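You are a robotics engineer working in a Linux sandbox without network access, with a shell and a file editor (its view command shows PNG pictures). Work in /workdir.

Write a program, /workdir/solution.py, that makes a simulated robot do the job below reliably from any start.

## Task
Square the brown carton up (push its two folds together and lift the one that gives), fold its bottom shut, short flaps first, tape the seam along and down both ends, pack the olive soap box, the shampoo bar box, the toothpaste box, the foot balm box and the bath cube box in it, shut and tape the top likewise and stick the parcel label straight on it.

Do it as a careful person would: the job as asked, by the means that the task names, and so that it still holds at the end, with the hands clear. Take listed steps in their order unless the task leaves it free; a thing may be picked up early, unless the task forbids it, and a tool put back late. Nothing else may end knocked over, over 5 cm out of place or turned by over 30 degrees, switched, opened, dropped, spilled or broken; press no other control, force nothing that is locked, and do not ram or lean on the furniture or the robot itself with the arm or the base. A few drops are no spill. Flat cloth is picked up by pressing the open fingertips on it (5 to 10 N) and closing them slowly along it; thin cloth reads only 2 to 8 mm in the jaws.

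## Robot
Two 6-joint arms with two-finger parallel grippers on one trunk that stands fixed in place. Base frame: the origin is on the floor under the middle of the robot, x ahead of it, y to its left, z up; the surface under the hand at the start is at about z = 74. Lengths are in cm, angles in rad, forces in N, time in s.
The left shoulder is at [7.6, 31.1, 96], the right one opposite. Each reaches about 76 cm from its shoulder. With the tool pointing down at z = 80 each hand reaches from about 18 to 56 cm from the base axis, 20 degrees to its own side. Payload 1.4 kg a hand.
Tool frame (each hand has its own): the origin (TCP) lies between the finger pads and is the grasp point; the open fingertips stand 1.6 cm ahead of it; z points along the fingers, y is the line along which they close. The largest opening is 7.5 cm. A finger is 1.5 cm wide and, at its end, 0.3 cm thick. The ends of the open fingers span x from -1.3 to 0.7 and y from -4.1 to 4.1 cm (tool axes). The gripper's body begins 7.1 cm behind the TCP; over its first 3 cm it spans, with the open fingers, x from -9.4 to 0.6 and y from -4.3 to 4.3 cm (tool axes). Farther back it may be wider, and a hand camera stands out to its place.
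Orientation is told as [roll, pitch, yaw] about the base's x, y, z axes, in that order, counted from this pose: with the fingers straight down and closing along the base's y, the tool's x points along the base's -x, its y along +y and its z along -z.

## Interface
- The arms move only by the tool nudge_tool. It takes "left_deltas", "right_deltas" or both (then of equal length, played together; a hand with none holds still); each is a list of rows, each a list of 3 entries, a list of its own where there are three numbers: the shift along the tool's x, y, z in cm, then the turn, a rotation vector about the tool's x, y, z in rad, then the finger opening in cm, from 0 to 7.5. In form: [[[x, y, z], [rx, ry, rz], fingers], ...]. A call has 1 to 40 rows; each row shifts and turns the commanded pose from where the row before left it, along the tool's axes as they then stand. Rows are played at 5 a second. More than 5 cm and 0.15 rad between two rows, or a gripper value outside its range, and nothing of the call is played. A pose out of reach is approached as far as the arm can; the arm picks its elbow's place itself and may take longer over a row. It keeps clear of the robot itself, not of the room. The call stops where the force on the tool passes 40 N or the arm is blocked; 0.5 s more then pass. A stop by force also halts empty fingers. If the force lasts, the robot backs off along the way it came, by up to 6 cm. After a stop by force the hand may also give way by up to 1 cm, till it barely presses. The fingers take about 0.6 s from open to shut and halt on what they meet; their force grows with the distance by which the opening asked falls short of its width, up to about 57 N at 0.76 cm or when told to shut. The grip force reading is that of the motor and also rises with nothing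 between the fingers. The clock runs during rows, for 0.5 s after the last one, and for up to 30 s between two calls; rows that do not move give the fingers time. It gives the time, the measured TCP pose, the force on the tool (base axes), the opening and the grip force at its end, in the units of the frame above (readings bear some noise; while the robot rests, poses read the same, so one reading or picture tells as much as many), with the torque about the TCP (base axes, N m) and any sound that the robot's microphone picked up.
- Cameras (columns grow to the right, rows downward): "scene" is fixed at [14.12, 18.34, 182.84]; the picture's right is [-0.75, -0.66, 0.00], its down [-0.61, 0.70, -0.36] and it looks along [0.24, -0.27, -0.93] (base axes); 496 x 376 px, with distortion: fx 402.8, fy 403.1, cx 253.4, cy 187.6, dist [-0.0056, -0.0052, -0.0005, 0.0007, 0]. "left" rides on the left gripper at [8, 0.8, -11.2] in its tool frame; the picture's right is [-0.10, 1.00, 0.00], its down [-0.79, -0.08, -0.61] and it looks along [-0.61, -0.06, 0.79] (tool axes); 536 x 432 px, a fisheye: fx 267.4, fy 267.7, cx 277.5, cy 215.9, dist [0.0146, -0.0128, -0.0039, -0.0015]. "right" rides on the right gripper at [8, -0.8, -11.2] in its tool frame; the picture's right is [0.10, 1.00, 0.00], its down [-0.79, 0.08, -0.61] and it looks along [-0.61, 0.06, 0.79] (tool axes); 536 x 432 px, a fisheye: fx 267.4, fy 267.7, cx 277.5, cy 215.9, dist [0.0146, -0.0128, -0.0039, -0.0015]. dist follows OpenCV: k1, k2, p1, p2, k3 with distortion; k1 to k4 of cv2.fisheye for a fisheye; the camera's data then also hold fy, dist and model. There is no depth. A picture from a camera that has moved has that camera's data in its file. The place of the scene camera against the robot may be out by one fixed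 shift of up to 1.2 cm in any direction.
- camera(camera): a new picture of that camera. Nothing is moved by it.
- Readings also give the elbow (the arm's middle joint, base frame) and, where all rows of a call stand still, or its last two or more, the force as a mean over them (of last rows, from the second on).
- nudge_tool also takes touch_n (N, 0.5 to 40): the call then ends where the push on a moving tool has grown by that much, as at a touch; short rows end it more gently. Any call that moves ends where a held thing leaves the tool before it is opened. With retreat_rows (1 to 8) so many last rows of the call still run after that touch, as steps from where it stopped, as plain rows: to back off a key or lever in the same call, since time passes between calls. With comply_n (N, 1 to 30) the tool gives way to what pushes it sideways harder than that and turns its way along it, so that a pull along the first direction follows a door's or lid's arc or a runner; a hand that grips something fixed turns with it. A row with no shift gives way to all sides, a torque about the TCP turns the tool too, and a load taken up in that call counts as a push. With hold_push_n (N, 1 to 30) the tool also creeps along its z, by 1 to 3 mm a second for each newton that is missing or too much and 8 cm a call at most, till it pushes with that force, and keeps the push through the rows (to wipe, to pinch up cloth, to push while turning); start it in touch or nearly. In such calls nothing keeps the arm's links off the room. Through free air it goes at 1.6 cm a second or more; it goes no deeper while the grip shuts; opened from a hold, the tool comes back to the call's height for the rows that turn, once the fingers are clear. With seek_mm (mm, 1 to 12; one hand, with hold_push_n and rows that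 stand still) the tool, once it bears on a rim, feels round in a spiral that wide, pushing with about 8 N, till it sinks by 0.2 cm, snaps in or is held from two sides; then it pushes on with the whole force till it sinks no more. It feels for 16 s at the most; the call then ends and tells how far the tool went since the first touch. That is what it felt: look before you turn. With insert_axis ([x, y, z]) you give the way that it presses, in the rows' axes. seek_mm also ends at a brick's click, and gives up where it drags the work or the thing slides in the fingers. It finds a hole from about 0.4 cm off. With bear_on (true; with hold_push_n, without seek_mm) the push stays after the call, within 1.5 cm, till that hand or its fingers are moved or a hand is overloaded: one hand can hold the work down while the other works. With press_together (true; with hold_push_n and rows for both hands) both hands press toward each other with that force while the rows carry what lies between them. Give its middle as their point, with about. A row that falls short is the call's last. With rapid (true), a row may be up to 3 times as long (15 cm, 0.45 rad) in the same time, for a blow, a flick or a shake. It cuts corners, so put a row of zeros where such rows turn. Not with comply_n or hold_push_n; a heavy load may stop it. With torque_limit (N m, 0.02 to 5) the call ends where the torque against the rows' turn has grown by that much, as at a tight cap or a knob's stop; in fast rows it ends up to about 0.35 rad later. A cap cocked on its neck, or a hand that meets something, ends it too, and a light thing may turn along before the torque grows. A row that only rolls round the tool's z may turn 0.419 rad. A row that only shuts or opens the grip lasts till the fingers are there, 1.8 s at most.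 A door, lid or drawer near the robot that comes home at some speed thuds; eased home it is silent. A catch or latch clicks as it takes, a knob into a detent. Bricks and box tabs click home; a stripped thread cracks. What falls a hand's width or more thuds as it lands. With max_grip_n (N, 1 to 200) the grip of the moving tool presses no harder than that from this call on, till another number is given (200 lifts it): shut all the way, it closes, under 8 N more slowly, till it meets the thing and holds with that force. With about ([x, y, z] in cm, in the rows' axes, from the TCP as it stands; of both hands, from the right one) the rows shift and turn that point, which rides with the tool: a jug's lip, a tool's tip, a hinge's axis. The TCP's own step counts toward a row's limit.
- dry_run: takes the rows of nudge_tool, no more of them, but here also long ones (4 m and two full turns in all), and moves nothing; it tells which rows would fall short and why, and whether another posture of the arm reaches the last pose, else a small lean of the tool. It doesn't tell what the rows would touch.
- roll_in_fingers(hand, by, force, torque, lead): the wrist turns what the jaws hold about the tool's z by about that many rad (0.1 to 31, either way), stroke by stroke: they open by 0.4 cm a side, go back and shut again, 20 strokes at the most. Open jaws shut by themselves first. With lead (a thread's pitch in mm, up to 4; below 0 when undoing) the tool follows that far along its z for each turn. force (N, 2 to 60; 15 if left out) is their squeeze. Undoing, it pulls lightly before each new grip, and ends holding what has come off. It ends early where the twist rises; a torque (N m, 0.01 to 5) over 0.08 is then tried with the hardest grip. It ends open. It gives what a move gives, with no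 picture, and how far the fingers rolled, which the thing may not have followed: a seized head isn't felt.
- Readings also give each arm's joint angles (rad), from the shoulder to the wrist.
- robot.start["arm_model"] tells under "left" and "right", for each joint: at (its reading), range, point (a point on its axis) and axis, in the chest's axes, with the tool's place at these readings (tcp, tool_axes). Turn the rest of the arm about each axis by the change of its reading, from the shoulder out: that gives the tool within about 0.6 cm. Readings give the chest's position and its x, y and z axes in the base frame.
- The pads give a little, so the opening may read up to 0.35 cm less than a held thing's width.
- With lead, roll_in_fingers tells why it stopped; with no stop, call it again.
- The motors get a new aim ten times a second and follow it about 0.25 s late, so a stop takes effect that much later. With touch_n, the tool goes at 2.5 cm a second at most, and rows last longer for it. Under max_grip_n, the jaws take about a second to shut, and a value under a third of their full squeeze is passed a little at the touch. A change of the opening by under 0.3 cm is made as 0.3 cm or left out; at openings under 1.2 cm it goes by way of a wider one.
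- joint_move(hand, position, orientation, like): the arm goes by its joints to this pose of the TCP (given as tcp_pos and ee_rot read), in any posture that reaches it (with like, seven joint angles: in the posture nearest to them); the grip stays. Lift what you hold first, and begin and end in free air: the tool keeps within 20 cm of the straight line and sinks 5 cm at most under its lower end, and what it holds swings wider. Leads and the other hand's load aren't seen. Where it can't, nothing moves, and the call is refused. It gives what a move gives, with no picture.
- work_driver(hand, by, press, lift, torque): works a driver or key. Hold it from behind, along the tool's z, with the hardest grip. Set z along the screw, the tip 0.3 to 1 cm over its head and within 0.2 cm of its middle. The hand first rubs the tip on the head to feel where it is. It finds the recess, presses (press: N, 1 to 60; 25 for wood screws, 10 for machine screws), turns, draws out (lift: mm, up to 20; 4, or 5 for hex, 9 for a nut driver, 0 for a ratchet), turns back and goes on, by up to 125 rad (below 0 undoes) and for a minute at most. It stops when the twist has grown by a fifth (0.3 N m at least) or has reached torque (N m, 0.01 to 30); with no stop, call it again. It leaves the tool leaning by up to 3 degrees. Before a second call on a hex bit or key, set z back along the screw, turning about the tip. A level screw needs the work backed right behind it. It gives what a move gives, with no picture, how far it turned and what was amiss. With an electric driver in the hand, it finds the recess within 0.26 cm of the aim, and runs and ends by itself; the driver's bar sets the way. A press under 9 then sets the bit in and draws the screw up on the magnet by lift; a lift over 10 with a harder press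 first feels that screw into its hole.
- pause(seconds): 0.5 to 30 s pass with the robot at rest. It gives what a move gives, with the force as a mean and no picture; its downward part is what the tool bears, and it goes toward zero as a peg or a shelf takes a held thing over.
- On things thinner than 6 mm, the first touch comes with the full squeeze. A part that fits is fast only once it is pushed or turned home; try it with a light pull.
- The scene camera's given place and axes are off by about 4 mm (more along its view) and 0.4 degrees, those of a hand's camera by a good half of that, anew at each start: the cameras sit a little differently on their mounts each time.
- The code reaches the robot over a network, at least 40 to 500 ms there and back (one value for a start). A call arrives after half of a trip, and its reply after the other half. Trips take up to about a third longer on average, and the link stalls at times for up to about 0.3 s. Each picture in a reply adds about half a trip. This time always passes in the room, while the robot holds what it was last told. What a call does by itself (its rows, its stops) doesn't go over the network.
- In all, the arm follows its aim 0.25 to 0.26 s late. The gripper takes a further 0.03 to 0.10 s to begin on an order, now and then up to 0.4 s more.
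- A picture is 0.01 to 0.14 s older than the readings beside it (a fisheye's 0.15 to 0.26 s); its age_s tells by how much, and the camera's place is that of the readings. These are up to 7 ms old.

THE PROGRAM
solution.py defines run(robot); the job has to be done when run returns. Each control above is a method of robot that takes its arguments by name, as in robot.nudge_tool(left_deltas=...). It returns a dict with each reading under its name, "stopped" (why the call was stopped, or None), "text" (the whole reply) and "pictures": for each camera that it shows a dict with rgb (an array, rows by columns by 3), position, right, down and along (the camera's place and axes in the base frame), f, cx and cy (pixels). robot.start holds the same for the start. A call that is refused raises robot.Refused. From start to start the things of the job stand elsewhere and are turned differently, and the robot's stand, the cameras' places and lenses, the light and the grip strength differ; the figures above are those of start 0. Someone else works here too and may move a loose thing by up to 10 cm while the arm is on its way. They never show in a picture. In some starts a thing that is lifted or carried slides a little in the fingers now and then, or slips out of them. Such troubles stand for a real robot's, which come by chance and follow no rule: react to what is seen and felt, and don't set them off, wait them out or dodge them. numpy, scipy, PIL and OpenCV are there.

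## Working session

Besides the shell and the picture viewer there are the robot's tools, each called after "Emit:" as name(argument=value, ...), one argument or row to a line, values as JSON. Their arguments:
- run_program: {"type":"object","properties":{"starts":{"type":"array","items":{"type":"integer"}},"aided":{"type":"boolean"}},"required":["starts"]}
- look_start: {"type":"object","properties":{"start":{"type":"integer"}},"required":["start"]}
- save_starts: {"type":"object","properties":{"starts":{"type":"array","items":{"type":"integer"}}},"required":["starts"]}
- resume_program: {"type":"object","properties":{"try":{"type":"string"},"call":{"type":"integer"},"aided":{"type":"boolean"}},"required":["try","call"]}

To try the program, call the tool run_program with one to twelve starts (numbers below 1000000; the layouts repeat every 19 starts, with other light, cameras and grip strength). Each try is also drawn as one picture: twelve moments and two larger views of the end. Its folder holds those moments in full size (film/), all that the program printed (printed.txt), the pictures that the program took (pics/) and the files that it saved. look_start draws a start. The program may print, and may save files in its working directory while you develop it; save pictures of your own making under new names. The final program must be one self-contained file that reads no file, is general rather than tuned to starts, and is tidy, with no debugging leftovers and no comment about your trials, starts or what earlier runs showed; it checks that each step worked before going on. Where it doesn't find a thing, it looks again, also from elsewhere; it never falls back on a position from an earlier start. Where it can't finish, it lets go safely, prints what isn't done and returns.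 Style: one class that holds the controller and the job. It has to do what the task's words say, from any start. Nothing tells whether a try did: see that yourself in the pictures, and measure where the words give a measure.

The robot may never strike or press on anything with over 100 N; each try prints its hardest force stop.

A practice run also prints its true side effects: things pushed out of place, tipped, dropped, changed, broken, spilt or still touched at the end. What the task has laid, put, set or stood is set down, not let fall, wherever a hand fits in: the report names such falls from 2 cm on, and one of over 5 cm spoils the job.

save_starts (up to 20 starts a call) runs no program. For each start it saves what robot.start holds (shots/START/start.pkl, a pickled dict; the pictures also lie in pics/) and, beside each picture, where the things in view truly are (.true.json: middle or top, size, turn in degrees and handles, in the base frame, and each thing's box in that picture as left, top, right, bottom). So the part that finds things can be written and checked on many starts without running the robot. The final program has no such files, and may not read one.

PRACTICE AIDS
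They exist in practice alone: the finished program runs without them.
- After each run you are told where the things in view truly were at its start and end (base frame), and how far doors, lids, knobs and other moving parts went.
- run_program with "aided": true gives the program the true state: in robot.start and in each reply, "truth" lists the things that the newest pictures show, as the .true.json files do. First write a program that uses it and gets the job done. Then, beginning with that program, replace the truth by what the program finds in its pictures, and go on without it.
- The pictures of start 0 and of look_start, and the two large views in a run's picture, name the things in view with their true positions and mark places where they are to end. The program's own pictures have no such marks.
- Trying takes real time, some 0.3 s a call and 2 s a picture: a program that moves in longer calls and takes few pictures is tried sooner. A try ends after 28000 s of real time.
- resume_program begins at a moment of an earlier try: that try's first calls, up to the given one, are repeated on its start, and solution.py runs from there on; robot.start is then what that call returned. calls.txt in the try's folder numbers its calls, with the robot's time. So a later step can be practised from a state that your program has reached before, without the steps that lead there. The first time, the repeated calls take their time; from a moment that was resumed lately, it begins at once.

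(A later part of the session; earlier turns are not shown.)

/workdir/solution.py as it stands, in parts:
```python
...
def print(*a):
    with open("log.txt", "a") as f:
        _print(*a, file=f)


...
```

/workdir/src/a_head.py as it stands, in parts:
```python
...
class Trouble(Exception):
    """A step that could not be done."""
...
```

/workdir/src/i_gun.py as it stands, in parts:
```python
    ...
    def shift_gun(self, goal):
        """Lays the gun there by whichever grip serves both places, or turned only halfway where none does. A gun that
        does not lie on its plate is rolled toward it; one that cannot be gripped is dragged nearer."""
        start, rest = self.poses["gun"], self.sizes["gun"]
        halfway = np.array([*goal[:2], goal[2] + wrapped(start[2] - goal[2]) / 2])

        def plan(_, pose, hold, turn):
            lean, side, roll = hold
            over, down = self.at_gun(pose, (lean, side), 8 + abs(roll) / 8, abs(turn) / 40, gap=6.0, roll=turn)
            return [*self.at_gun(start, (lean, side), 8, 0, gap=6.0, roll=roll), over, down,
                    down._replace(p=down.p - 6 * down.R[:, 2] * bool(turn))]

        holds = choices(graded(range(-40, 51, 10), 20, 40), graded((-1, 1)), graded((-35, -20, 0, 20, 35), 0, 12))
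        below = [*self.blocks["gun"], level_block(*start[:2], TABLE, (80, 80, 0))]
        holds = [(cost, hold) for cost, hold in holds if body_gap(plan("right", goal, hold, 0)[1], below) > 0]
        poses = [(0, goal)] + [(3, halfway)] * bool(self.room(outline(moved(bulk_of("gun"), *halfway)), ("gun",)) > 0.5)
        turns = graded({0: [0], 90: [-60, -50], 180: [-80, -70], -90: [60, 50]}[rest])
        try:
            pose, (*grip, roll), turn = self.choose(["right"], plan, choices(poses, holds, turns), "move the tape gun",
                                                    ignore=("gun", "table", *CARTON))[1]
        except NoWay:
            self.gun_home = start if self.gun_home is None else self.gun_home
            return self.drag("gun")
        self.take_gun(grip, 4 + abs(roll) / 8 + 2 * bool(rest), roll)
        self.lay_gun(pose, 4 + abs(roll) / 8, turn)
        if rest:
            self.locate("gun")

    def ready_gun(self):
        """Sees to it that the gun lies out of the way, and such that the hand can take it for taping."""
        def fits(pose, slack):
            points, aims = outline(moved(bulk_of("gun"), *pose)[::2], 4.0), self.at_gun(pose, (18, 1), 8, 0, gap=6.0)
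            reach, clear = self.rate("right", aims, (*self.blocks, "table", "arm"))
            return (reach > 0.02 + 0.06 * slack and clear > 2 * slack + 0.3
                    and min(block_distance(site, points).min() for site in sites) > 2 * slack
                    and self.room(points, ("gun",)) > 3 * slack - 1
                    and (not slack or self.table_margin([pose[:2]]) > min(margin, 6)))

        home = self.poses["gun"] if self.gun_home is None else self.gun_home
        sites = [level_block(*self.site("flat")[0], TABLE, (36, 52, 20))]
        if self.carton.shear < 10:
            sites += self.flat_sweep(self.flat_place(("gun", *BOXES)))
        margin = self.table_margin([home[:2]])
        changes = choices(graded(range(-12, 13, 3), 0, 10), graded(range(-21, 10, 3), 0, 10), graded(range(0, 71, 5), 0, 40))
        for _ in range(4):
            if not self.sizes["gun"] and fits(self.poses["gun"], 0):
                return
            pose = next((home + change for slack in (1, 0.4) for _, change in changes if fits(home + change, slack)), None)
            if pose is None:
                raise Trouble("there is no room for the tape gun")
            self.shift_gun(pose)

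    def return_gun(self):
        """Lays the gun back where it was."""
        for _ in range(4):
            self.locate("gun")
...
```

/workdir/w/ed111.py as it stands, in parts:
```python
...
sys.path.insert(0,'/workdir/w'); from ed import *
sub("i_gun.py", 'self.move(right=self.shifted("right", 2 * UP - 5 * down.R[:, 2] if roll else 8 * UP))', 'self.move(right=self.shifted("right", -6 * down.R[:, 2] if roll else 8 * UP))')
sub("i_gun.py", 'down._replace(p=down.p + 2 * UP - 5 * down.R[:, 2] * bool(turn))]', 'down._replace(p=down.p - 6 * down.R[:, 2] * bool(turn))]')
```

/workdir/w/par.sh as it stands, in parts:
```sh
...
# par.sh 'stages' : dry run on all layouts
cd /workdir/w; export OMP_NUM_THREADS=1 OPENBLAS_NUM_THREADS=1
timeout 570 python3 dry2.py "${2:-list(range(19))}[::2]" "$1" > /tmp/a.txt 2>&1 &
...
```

```bash
cd /workdir; cut -c1-200 runs/117_start382/log.txt | tail -70; sed -n '/    def find/,/    def look_at/p' src/d_see.py
```

```text
   choose move the tape gun [(-0.0, 'right', (array([ 47.09496499, -51.05207144,  25.29101223]), (20, -1, 0), 0))]
   find[52h] gun 0.00/0.87/(-0.1) (47 -39 10) err (0.1 -0.1 0.1)
  T55 gun wall=2   ('in', [39.5, 3.0, 82.3], -90.0)
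       r: e=(-0.1 -0.2 0.2) f=(1.6 0.1 -1.7) g=2.18 
   laid[62] gun (47 -51 25) err (0.7 -0.2 0.3)
   choose tip [(-0.69, 'right', ((20, -1), (50, -56, 0)))]
   find[64h] gun 0.00/0.86/(0.0) (47 -51 25) err (0.3 -0.2 0.0)
  T67 gun wall=2   ('in', [39.5, 3.0, 82.3], -90.0)
       r: e=(-0.1 0.1 0.0) f=(-0.3 0.1 -0.0) g=2.18 
   laid[74] gun (50 -56 0) err (0.8 -0.4 2.0)
   find[78h] gun 0.53/0.81/(0.3) (48 -55 8) err (-1.7 1.3 0.4)
   choose reach the gun [(-0.67, 'right', ((-5.90, 1.06, 0.0), 0, 90, 15))]
  T80 pressed wall=2   ('in', [39.5, 3.0, 82.3], -90.0)
       r: e=(-0.3 0.3 0.4) f=(0.6 -0.2 -11.4) g=0.0 
  T81 drawn wall=2   ('in', [39.5, 3.0, 82.3], -90.0)
       r: e=(0.4 -0.1 0.3) f=(-3.8 0.7 -10.2) g=0.0 
   find[86h] gun 0.56/0.80/(0.2) (43 -55 8) err (-1.7 1.3 0.1)
   choose reach the gun [(-0.67, 'right', ((-1.41, 5.83, 0.0), 0, 90, 15))]
  T88 pressed wall=2   ('in', [39.5, 3.0, 82.3], -90.0)
       r: e=(-0.2 -0.0 0.3) f=(1.0 -0.1 -11.5) g=0.0 
  T89 drawn wall=2   ('in', [39.5, 3.0, 82.3], -90.0)
       r: e=(-4.1 3.3 -3.3) f=(-0.4 0.3 -2.6) g=0.0 
   find[94h] gun 0.41/0.72/(-0.3) (39 -47 27) err (-2.9 2.0 -1.6)
   choose move the tape gun [(-0.29, 'right', (array([ 47.00598762, -50.73726875,  25.08920661]), (10, -1, 0), -70))]
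   find[96h] gun 0.31/0.65/(-0.8) (38 -46 29) err (-2.8 2.2 0.7)
  T99 gun wall=2   ('in', [39.5, 3.0, 82.3], -90.0)
       r: e=(-0.4 -0.0 -0.1) f=(1.1 0.4 -1.0) g=2.18 
   ** MOVED[105] blue tape gun [49.4, -51.5, 79.6] 28.0 -> [51.6, -55.2, 76.8] 22.0 hand 9
   laid[106] gun (47 -51 25) err (-4.6 4.7 3.1)
   find[110h] gun 0.41/0.76/(-0.2) (48 -52 18) err (-2.5 2.7 -2.3)
   choose move the tape gun [(-0.29, 'right', (array([ 47.00598762, -50.73726875,  25.08920661]), (10, -1, 0), -70))]
   find[112h] gun 0.32/0.64/(-0.6) (48 -51 19) err (-2.3 2.7 0.4)
      came down (0.96 0.71)
  T116 gun wall=2   ('in', [39.5, 3.0, 82.3], -90.0)
       r: e=(-0.2 -0.2 0.7) f=(3.1 0.5 -2.5) g=2.18 
   ** MOVED[122] blue tape gun [49.6, -51.1, 79.7] 29.0 -> [52.0, -57.0, 76.8] 15.0 hand 10
   laid[123] gun (47 -51 25) err (-5.0 6.3 10.1)
   find[127h] gun 0.45/0.75/(-0.2) (49 -53 11) err (-2.1 2.9 -1.8)
   find[131h] gun 0.41/0.75/(-0.1) (48 -52 9) err (-1.9 2.9 -1.5)
   choose tip [(-0.53, 'right', ((20, -1), (50, -56, 0)))]
   find[133h] gun 0.35/0.64/(-0.4) (48 -51 11) err (-1.9 2.9 0.6)
  T136 gun wall=2   ('in', [39.5, 3.0, 82.3], -90.0)
       r: e=(-0.1 0.0 0.3) f=(1.0 0.1 -1.1) g=2.18 
   laid[143] gun (50 -56 0) err (1.5 -2.1 11.0)
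   find[149h] gun 0.45/0.82/(0.0) (49 -60 4) err (-1.6 3.1 -2.9)
   choose tip [(-0.44, 'right', ((20, -1), (50, -56, 0)))]
   find[151h] gun 0.36/0.68/(-0.6) (49 -60 7) err (-1.5 2.9 -0.4)
  T154 gun wall=0   ('in', [39.5, 3.0, 82.3], -90.0)
       r: e=(0.0 0.0 0.3) f=(0.6 -0.0 -0.6) g=2.18 
   laid[161] gun (50 -56 0) err (-1.6 4.4 3.0)
    def find(self, name, view, near=None, reach=16):
        """Looks for a thing on the table in a picture, all over or near a place. Tells whether it is there."""
        screens, found = self.screens_for(name, view), []
        yaws = {"gun": range(-120, 240 if self.tries else 91, 10), "feeder": range(-90, 91, 10), "leaflet": range(-70, 71, 5),
                "flat": range(-175, 0, 5)}.get(name, range(0, 180, 10))
        askew = {"leaflet": 22, "feeder": 75}.get(name, 180)
        middle, reach = ((45, -10), 64) if near is None else (near, reach)
        for k, size in enumerate(stances(name)[:4 if self.tries else 1]):
            parts = looks_of(name, size)
            score, *pose = search(view, parts, np.array(middle, float), reach, yaws, screens, askew)
            if np.hypot(*np.subtract(pose[:2], middle)) > 2:
                score, *pose = search(view, parts, np.array(pose[:2]), 5, yaws, screens, askew)
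            if name in self.poses:
                unturned = search(view, parts, np.array(pose[:2]), 5, [self.poses[name][2]], screens, askew)
                score, *pose = unturned if unturned[0] > score - 0.04 else (score, *pose)
            found.append((score - 0.04 * (k > 0), pose, size))
            if name == "gun" and not k and (score > 0.55 or near is not None and not view.lens[3]):
                break
        self.score = max(found)[0]; self.scores = [f[0] for f in found]  #dbg
        least = {"leaflet": 0.15, "gun": 0.4}.get(name, 0.42 if name in BOXES and not view.lens[3] else 0.28)
        return any(score > least + 0.15 * (size == 0) and self.refine(name, view, pose, 4.0 if name == "leaflet" else 1.0, size)
                   for score, pose, size in sorted(found, reverse=True))

    def confirm(self, name, camera, turn=5.0):
        """Takes a last look at a thing before the hand goes for it."""
        before, view = self.poses[name], self.look(camera)
        doubtful = self.tries and self.sizes.get(name)
        if not (doubtful and self.find(name, view, before[:2], 12) or self.refine(name, view, before, 1.6, None, turn)
                or self.find(name, view, before[:2], 12) or doubtful and self.tries > 1):
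            raise Trouble(f"the {name} is not where it was")
        if np.linalg.norm((self.poses[name] - before) * [1, 1, 0.1]) > 4:
            raise Trouble(f"the {name} has been moved")

    def locate(self, name, view=None):
        """Finds a thing with the scene camera, or else with the hands' cameras."""
        if view is None:
            self.park()
            view = self.look("scene")
        seen = name in self.poses and self.find(name, view, self.poses[name][:2], 12) or self.find(name, view)
        if seen and not (name == "gun" and self.sizes[name]):
            return
        spots = [(38, -55), (55, -48), (20, -55), (56, -68), (30, -72), (60, -30), (42, -10), (24, 5), (62, 0), (28, 28),
                 (55, 25), (42, 45)]
        likely = self.poses.get(name, (42, 25) if name in BOXES else (44, -48))[:2]
        for spot in sorted([likely, *spots], key=lambda spot: np.hypot(*np.subtract(spot, likely))):
            hand = "left" if spot[1] > 0 else "right"
            if self.look_at(hand, np.array([*spot, TABLE]), 34) and self.find(name, self.look(hand), spot, 22) or seen:
                return
        raise Trouble(f"the {name} is not to be seen")

    def look_at(self, hand, target, far, like=(180, 10, 0), face=UP, slant=60):
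```

View /workdir/runs/117_start382/film.png

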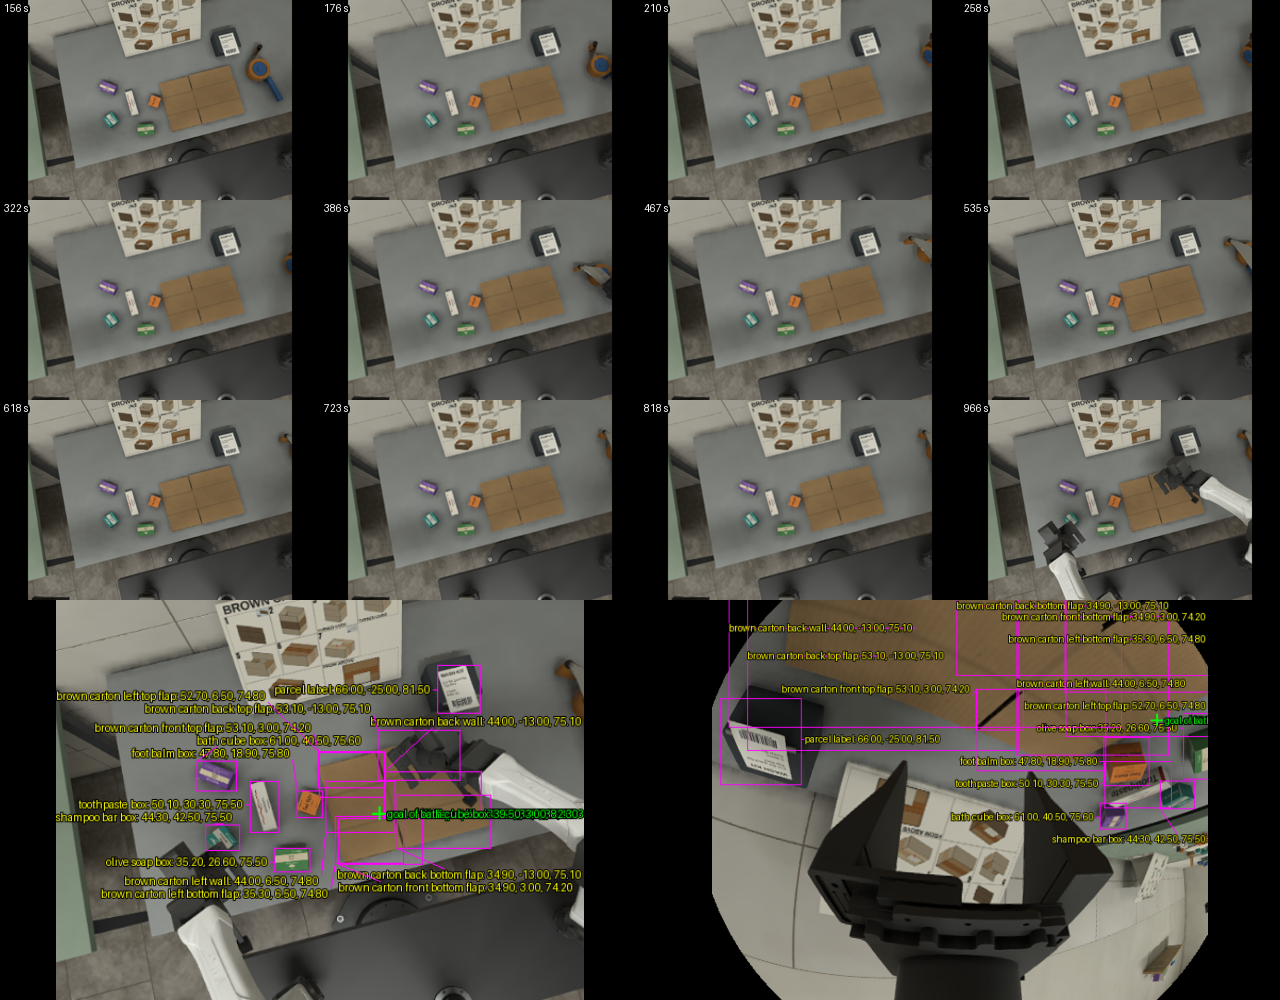

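```bash
cd /workdir; cat > w/ed112.py <<'EOF'
import sys
sys.path.insert(0,'/workdir/w'); from ed import *
sub("i_gun.py", '180: [-80, -70]', '180: [88, -88]')
sub("i_gun.py", '''            self.shift_gun(pose)

    def return_gun''', '''            self.shift_gun(pose)
        if self.sizes["gun"]:
            raise Trouble("the tape gun does not come to lie on its plate")

    def return_gun''')
EOF
w/py ed112.py
cat build.py; cat src/z_run.py; cat w/par.sh; (time w/par.sh all "[0,3,6,9,12,15,17,18]") 2>&1 | cut -c1-200 | tail -40
```

```text
"""usage: build.py extra.py [state.pkl]   (dev build)  |  build.py final"""
import sys, glob, base64, zlib, pickle
parts = sorted(glob.glob('/workdir/src/[a-y]_*.py'))
s = "".join(open(p).read() for p in parts)
if sys.argv[1] == 'final':
    s += open('/workdir/src/z_run.py').read()
    s = ''.join(l for l in s.splitlines(True) if '#dbg' not in l)
else:
    st = ''
    if len(sys.argv) > 2:
        raw = open(sys.argv[2], 'rb').read()
        st = base64.b64encode(zlib.compress(raw)).decode()
        print('resume at call', pickle.loads(raw)[:2])
    s += open('/workdir/src/dev.py').read() + f"\nSTATE = '{st}'\n" + open(sys.argv[1]).read()
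compile(s, 'solution.py', 'exec')
open('/workdir/solution.py', 'w').write(s)


def run(robot):
    CartonPacker(robot).run()
#!/bin/bash
# par.sh 'stages' : dry run on all layouts
cd /workdir/w; export OMP_NUM_THREADS=1 OPENBLAS_NUM_THREADS=1
timeout 570 python3 dry2.py "${2:-list(range(19))}[::2]" "$1" > /tmp/a.txt 2>&1 &
timeout 570 python3 dry2.py "${2:-list(range(19))}[1::2]" "$1" > /tmp/b.txt 2>&1; wait
cat /tmp/a.txt /tmp/b.txt | cut -c1-260 | tail -50
0 ok gun(50 -56 -4)(50 -56 26) l:foot l:sham slide(44 -11 -98) [r 0.2 robot in move] gun(50 -56 26)(50 -56 26) seelr l:sham l:foot l:oliv l:bath l:toot gun(50 -56 26)(50 -56 26) seelr gun(50 -56 26)(5
   (no truth for gun )
6 ok gun(46 -47 10)(43 -50 20) l:oliv l:sham l:toot r:foot [r -1.6 foot balm box in move] l:foot slide(44 -11 -98) [r 0.2 robot in move] gun(43 -50 20)(43 -50 20) seelr l:sham l:foot l:oliv l:bath l:t
12 ok gun(36 -44 12)(36 -47 17) l:oliv l:bath l:foot slide(42 -9 -102) [r 0.2 robot in move] gun(36 -47 17)(36 -47 17) seelr l:sham l:foot l:oliv l:bath l:toot gun(36 -47 17)(36 -47 17) seelr gun(36 -
17 ok gun(48 -48 0)(48 -51 25) l:sham pdrawbath(-6 2 0) pushlbath-20 l:bath l:foot slide(44 -11 -98) [r 0.2 robot in move] gun(48 -51 25)(48 -51 25) seelr l:sham l:foot l:oliv l:bath l:toot gun(48 -51
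3 ok l:bath l:toot slide(42 -9 -102) [l 0.3 robot in move] [r 0.2 robot in move] gun(36 -48 22)(36 -48 22) seelr l:sham l:foot l:oliv l:bath l:toot gun(36 -48 22)(36 -48 22) seelr [r 0.3 feeder in mov
9 ok gun(47 -49 12)(47 -49 27) l:sham pdrawoliv(-8 6 0) l:oliv slide(44 -11 -98) [r 0.2 robot in move] gun(47 -49 27)(47 -49 27) seelr l:sham l:foot l:oliv l:bath l:toot gun(47 -49 27)(47 -49 27) seel
15 ok [r -0.1 robot in move] gun(4 -56 -54)(4 -58 -39) l:sham l:toot l:bath [r -0.6 foot balm box in move] pdrawfoot(-15 10 0) l:foot r:oliv [r -1.6 olive soap box in move] l:oliv slide(44 -9 -98) [r 
   (no truth for gun )
18 ok [r -1.3 feeder in move] gun(33 -47 10)(33 -56 10) l:toot l:oliv l:bath l:sham l:foot slide(41 -11 -101) [r 0.2 robot in move] gun(33 -56 10)(33 -56 10) seelr l:sham l:foot l:oliv l:bath l:toot g

real	7m21.304s
user	13m37.106s
sys	0m0.716s
```

```bash
cd /workdir; cat src/y_job.py
```

```text
    # ---------------------------------------------------------------- the job

    def withdraw(self):
        """Sets down what the hands carry, lets go of all else and takes the hands away."""
        def back_off(hand, *shifts):
            for by in shifts:
                with contextlib.suppress(Trouble):
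                    return self.move(**{hand: self.shifted(hand, by)}, step=1.5)

        for hand in SIDE:
            if self.carrying[hand] and self.carrying[hand][0] == "carton":
                self.carrying[hand] = None
                back_off(hand, -3.0 * UP)
            if self.carrying[hand] and self.carrying[hand][0] != "label" and self.opening(hand) < 1.2:
                self.held[hand] = self.carrying[hand] = None
        for hand in sorted(SIDE, key=lambda hand: not self.carrying[hand]):
            self.take_up(hand)
            if self.carrying[hand]:
                back_off(hand, 10 * UP, 6 * UP, 3 * UP)
            elif not self.is_parked(hand):
                self.fingers(hand, min(self.opening(hand) + 2.5, 7.5) if self.opening(hand) > 0.1 else 0.0)
                back_off(hand, 2 * UP - 4 * self.aim[hand].R[:, 2], 5 * UP, 4 * UP + 3 * AHEAD)
        self.park(*(hand for hand in SIDE if not self.carrying[hand]))
        for hand in SIDE:
            if self.carrying[hand] and self.carrying[hand][0] == "gun":
                self.lay_gun(self.poses["gun"])
            elif self.carrying[hand] and self.carrying[hand][0] in BOXES:
                self.park(hand)
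                view = self.look("scene")
                for name in set(BOXES) - {*self.packed, self.carrying[hand][0]}:
                    self.find(name, view)
                self.put_aside(hand, self.carrying[hand][0], self.free_places(hand, self.carrying[hand][0]))
        self.park()

    def look_over(self):
        """Finds the carton and the loose things anew."""
        if self.table is None:
            return
        if self.carton.shear < 10:
            self.locate("flat")
            view = self.look("scene")
        else:
            standing = self.carton.R[2, 2] > 0.5 and (max(self.carton.flaps) > 0 or self.packed)
            view = self.see_carton(*part_shut(self.carton) if standing else tumbled(self.carton))
        for name in ("gun", *BOXES):
            if name not in self.packed and not (name in self.blocks and self.refine(name, view, self.poses[name])):
                self.locate(name, view)

    def make_room(self):
        """Takes the gun and the boxes out of the carton's way."""
        self.ready_gun()
        self.clear_site(wait=True)
        self.place_flat()
        self.clear_site()

    def open_carton(self):
        """Squares the carton up and stands it on the site with its bottom flaps on top."""
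        for _ in range(8):
            tube, (place, yaw) = self.carton, self.site("fold")
            if tube.R[2, 2] > 0.5:
                if abs(tube.shear - 90) < 4:
                    return
                self.shear_square(place, yaw)
            elif tube.shear > 22:
                self.stand_up(place, yaw + 12)
            else:
                if self.tries:
                    self.make_room()
                self.place_flat()
                self.square_up()
            self.see_carton(tube)
        raise Trouble("the carton does not stay square")

    def bring_to(self, name):
        for _ in range(4):
            if self.is_at(name):
                return
            tube = self.carton
            (self.slide_carton if min(tube.flaps) > 30 else self.swing_round)(*self.site(name))
            self.see_carton(tube)

    def fold_shut(self):
        """Folds the flaps at the upper end, the short ones first."""
        self.let_flaps_up()
        if max(self.carton.flaps[1::2]) < 20:
            self.bring_to("fold")
            if self.carton.shut and 50 < max(self.carton.flaps) < 80:
                with contextlib.suppress(NoWay):
                    self.tuck_in()
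            most = min(152 + 4 * self.tries, 160)
            self.shut_short_flaps(left=most, right=108 if self.carton.shut else most)
            self.see_carton()
            self.bring_to("tape")
        elif min(self.carton.flaps) > 30 and not self.is_at("tape", 4, 12):
            self.bring_to("tape")
        self.shut_long_flaps()
        self.see_carton(*part_shut(self.carton))
        self.creased = True

    def tape_shut(self):
        """Tapes the seam at the upper end."""
        if not self.creased:
            if min(self.carton.flaps) > 80 and self.taped():
                return
            self.fold_shut()
        self.locate("gun")
        self.ready_gun()
        self.take_gun()
        try:
            self.tape()
        finally:
            self.keep_clear_of(self.carton._replace(flaps=(90, 50, 90, 50)))
        self.park("left")
        self.lay_gun(self.poses["gun"])
        if not self.taped():
            self.let_flaps_up()
            raise Trouble("the tape does not lie along the seam and down both ends")

    def turn_over(self):
        """Stands the carton on its taped bottom."""
        if not self.carton.shut:
            self.note(self.carton._replace(R=self.carton.R * [1, -1, -1], shear=90.0, shut=True, flaps=(0, 0, 0, 0)))
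        for _ in range(5):
            if self.carton.R[2, 2] > 0.5:
                return
            if self.carton.R[2, 2] < -0.5:
                self.tip_over()
            else:
                self.stand_up(*self.site("pack"))
            self.see_carton(*tumbled(self.carton))
        raise Trouble("the carton does not come to stand on its bottom")

    def pack_box(self):
        """Packs the next box, or first its neighbour where that is nearer to hand, and sees that it lies in the carton."""
        self.clear_site()
        name, *later = (name for name in PLACES if name not in self.packed)
        if len(later) == 2 and self.far(name) - REACHES[name] > max(self.far(later[0]) - REACHES[later[0]], 3):
            name = later[0]
        self.bring_to("pack")
        before, mishap = self.contents(), None
        try:
            try:
                self.pack(name)
            except NoWay:
                self.fetch(name, 56)
                self.pack(name)
        except Trouble as trouble:
            mishap = trouble
            self.withdraw()
        changed = ndimage.gaussian_filter(np.minimum(np.linalg.norm(self.contents() - before, axis=-1), 0.4), 2) > 0.2
        print("   changed", changed.sum() / 4)  #dbg
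        self.park()
        if changed.sum() < 70 and (mishap or self.find(name, self.look("scene"))):
            raise mishap or Trouble(f"the {name} is not in the carton")
        self.packed.append(name)
        self.dbg_packed()  #dbg

    def stick_label(self):
        """Sticks the label on, and sees that it lies straight."""
        if self.carrying["right"] or not self.label_shows():
            if not self.carrying["right"]:
                self.take_label()
            self.lay_label()
            if not self.label_shows():
                raise Trouble("the label is not on the carton")
        self.press_label()
        self.see_carton()
        if not self.label_shows():
            raise Trouble("the label does not stay on the carton")
        askew = abs(wrapped(self.poses["label"][2] - bearing(self.carton.R[:, 0]), 180))
        if askew > 8:
            print(f"The label has stuck {askew:.0f} degrees askew.")

    def attempt(self, step):
        """Does a step. After a trouble it lets go, looks again and takes the step up anew. Tells whether it is done."""
        self.body_margin = 0.0
        for self.tries in range(5):
            try:
                if self.tries:
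                    self.withdraw()
                    self.look_over()
                step()
                return True
            except (Trouble, self.robot.Refused) as trouble:
                self.dbg_trouble(trouble)  #dbg
                print(f"Trouble: {trouble}.")
        return False

    def steps(self):
        return [("find the things", self.survey), ("make room", self.make_room),
                ("square the carton up", self.open_carton), ("fold the bottom shut", self.fold_shut),
                ("tape the bottom", self.tape_shut), ("turn the carton over", self.turn_over),
                *((f"pack box {k + 1} of {len(BOXES)}", self.pack_box) for k in range(len(BOXES))),
                ("fold the top shut", self.fold_shut), ("tape the top", self.tape_shut),
                ("put the tape gun back", self.return_gun), ("stick the label on", self.stick_label)]

    def run(self):
        """Does the steps in their order; where one cannot be done, it leaves things safe and says what is left."""
        steps = self.steps()
        for k, (_, step) in enumerate(steps):
            if not self.attempt(step):
                self.attempt(self.withdraw)
                if self.gun_home is not None and step != self.return_gun:
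                    self.attempt(self.return_gun)
                print("Not done: " + "; ".join(what for what, _ in steps[k:]) + ".")
                return
        print("The carton is packed, taped and labelled.")
```

```bash
cd /workdir; cp -r src /tmp/src_118; python3 build.py final; wc solution.py; grep -n "dbg\|truth\|open(\|pickle\|_print" solution.py | head; grep -n "print(" solution.py; cat > w/lint.py <<'EOF'
import ast, builtins, re, sys
s = open('/workdir/solution.py').read(); t = ast.parse(s)
names = {n.id for n in ast.walk(t) if isinstance(n, ast.Name) and isinstance(n.ctx, ast.Load)}
stored = {n.id for n in ast.walk(t) if isinstance(n, ast.Name) and not isinstance(n.ctx, ast.Load)}
stored |= {n.name for n in ast.walk(t) if isinstance(n, (ast.FunctionDef, ast.ClassDef))} | {n.arg for n in ast.walk(t) if isinstance(n, ast.arg)}
stored |= {n.name for n in ast.walk(t) if isinstance(n, ast.ExceptHandler)}
imports = {(a.asname or a.name).split('.')[0] for n in ast.walk(t) if isinstance(n, (ast.Import, ast.ImportFrom)) for a in n.names}
print('undefined', names - stored - imports - set(dir(builtins)))
print('unused imports', imports - names)
top = [n.name for n in t.body if isinstance(n, (ast.FunctionDef, ast.ClassDef))] + [x.id for n in t.body if isinstance(n, ast.Assign) for tg in n.targets for x in ast.walk(tg) if isinstance(x, ast.Name)]
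print('unused top', [n for n in top if n not in names])
attrs = {n.attr for n in ast.walk(t) if isinstance(n, ast.Attribute) and isinstance(n.ctx, ast.Load)}
for c in t.body:
    if isinstance(c, ast.ClassDef):
        ms = [n.name for n in c.body if isinstance(n, ast.FunctionDef)]
        print(c.name, 'unused methods', [m for m in ms if m not in attrs and not m.startswith('__')])
        sa = {n.attr for n in ast.walk(c) if isinstance(n, ast.Attribute) and isinstance(n.value, ast.Name) and n.value.id == 'self' and isinstance(n.ctx, ast.Store)}
        la = {n.attr for n in ast.walk(c) if isinstance(n, ast.Attribute) and isinstance(n.value, ast.Name) and n.value.id == 'self' and isinstance(n.ctx, ast.Load)}
        fields = {n.target.id for n in c.body if isinstance(n, ast.AnnAssign)}
        print('   unset attrs', la - sa - set(ms) - fields, 'unread', sa - attrs)
for f in ast.walk(t):
    if isinstance(f, ast.FunctionDef):
        ld = {n.id for n in ast.walk(f) if isinstance(n, ast.Name) and isinstance(n.ctx, ast.Load)}
        st = {n.id for n in ast.walk(f) if isinstance(n, ast.Name) and isinstance(n.ctx, ast.Store)} | {a.arg for a in f.args.args}
        un = [n for n in st - ld if not n.startswith('_') and n != 'self']
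        if un: print('unused in', f.name, f.lineno, un)
print('long lines', [(i + 1, len(l)) for i, l in enumerate(s.splitlines()) if len(l) > 130])
print('classes', [c.name for c in t.body if isinstance(c, ast.ClassDef)])
EOF
python3 w/lint.py; sed -n 1,30p solution.py
```

```text
  2764  19076 153671 solution.py
2726:            print(f"The label has stuck {askew:.0f} degrees askew.")
2739:                print(f"Trouble: {trouble}.")
2758:                print("Not done: " + "; ".join(what for what, _ in steps[k:]) + ".")
2760:        print("The carton is packed, taped and labelled.")
undefined set()
unused imports {'minimize'}
unused top ['run']
Trouble unused methods []
   unset attrs set() unread set()
NoWay unused methods []
   unset attrs set() unread set()
CartonPacker unused methods []
   unset attrs set() unread set()
unused in plan 1401 ['hand']
unused in stop 1525 ['hand']
unused in plan 1748 ['hand']
unused in plan 1819 ['hand']
long lines [(505, 136), (576, 131), (1336, 135), (1339, 135), (1398, 132), (2140, 133), (2180, 134), (2493, 137), (2499, 131)]
classes ['Trouble', 'NoWay', 'CartonPacker']
"""Makes up a flat carton, tapes its bottom, packs five boxes, tapes its top and labels it."""
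import contextlib
import functools
import itertools
import re
from collections import namedtuple

import cv2
import numpy as np
from scipy import ndimage
from scipy.optimize import least_squares, minimize
from scipy.spatial.transform import Rotation

# ---- the robot (cm, N, rad; angles whose names end in _deg or that go to `turned` are degrees) ----
UP = np.array([0.0, 0.0, 1.0])
AHEAD = np.array([1.0, 0.0, 0.0])
SIDE = {"left": 1.0, "right": -1.0}
OTHER = {"left": "right", "right": "left"}
TOOL_DOWN = np.diag([-1.0, 1.0, -1.0])
LIMITS = np.array([[-2.58, 3.01], [-1.53, 2.05], [0.04, 3.05], [-1.53, 1.53], [0.04, 3.10], [-2.05, 2.05]])
STIFFNESS = np.array([80.0, 80.0, 80.0, 10.0, 10.0, 10.0]) * 100  # N cm / rad
MOST_LEAD = 11.0  # how far a command may lie beyond the tool before the arm counts as blocked
PARKED = np.array([-1.25, -0.1, 1.5, 1.35, 1.57, 0.0])
WORKING = np.array([0.0, 0.5, 1.7, 0.8, 1.57, 0.0])
SHOULDERS = {hand: np.array([6.0, 30.0 * side, 96.0]) for hand, side in SIDE.items()}
TIP = np.array([-0.25, 0.0, 1.6])  # between the fingertips, tool axes
CAMERA = np.array([8.0, 0.0, -11.2])
TABLE = 74.0

# An arm: which side it is on, its shoulder, its true less its read joint angles, and how far its camera sits from
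```

```bash
cd /workdir; grep -n "minimize" src/*.py w/*.py | head -5; sed -i 's/from scipy.optimize import least_squares, minimize/from scipy.optimize import least_squares/' src/a_head.py; python3 build.py final; python3 w/lint.py | head -3; cp solution.py /tmp/final_118.py
```

```text
src/a_head.py:11:from scipy.optimize import least_squares, minimize
w/t91.py:12:best=min((minimize(loss,np.array([16,40,zt,0,0,0,0,0,0,cx,cy],float),method="Powell") for zt,cx,cy in ((90,-2,5),(88,6,8))),key=lambda r:r.fun)
w/t92.py:21:    best=minimize(loss,np.array(init,float),method="Powell"); best=minimize(loss,best.x,method="Powell")
undefined set()
unused imports set()
unused top ['run']
```

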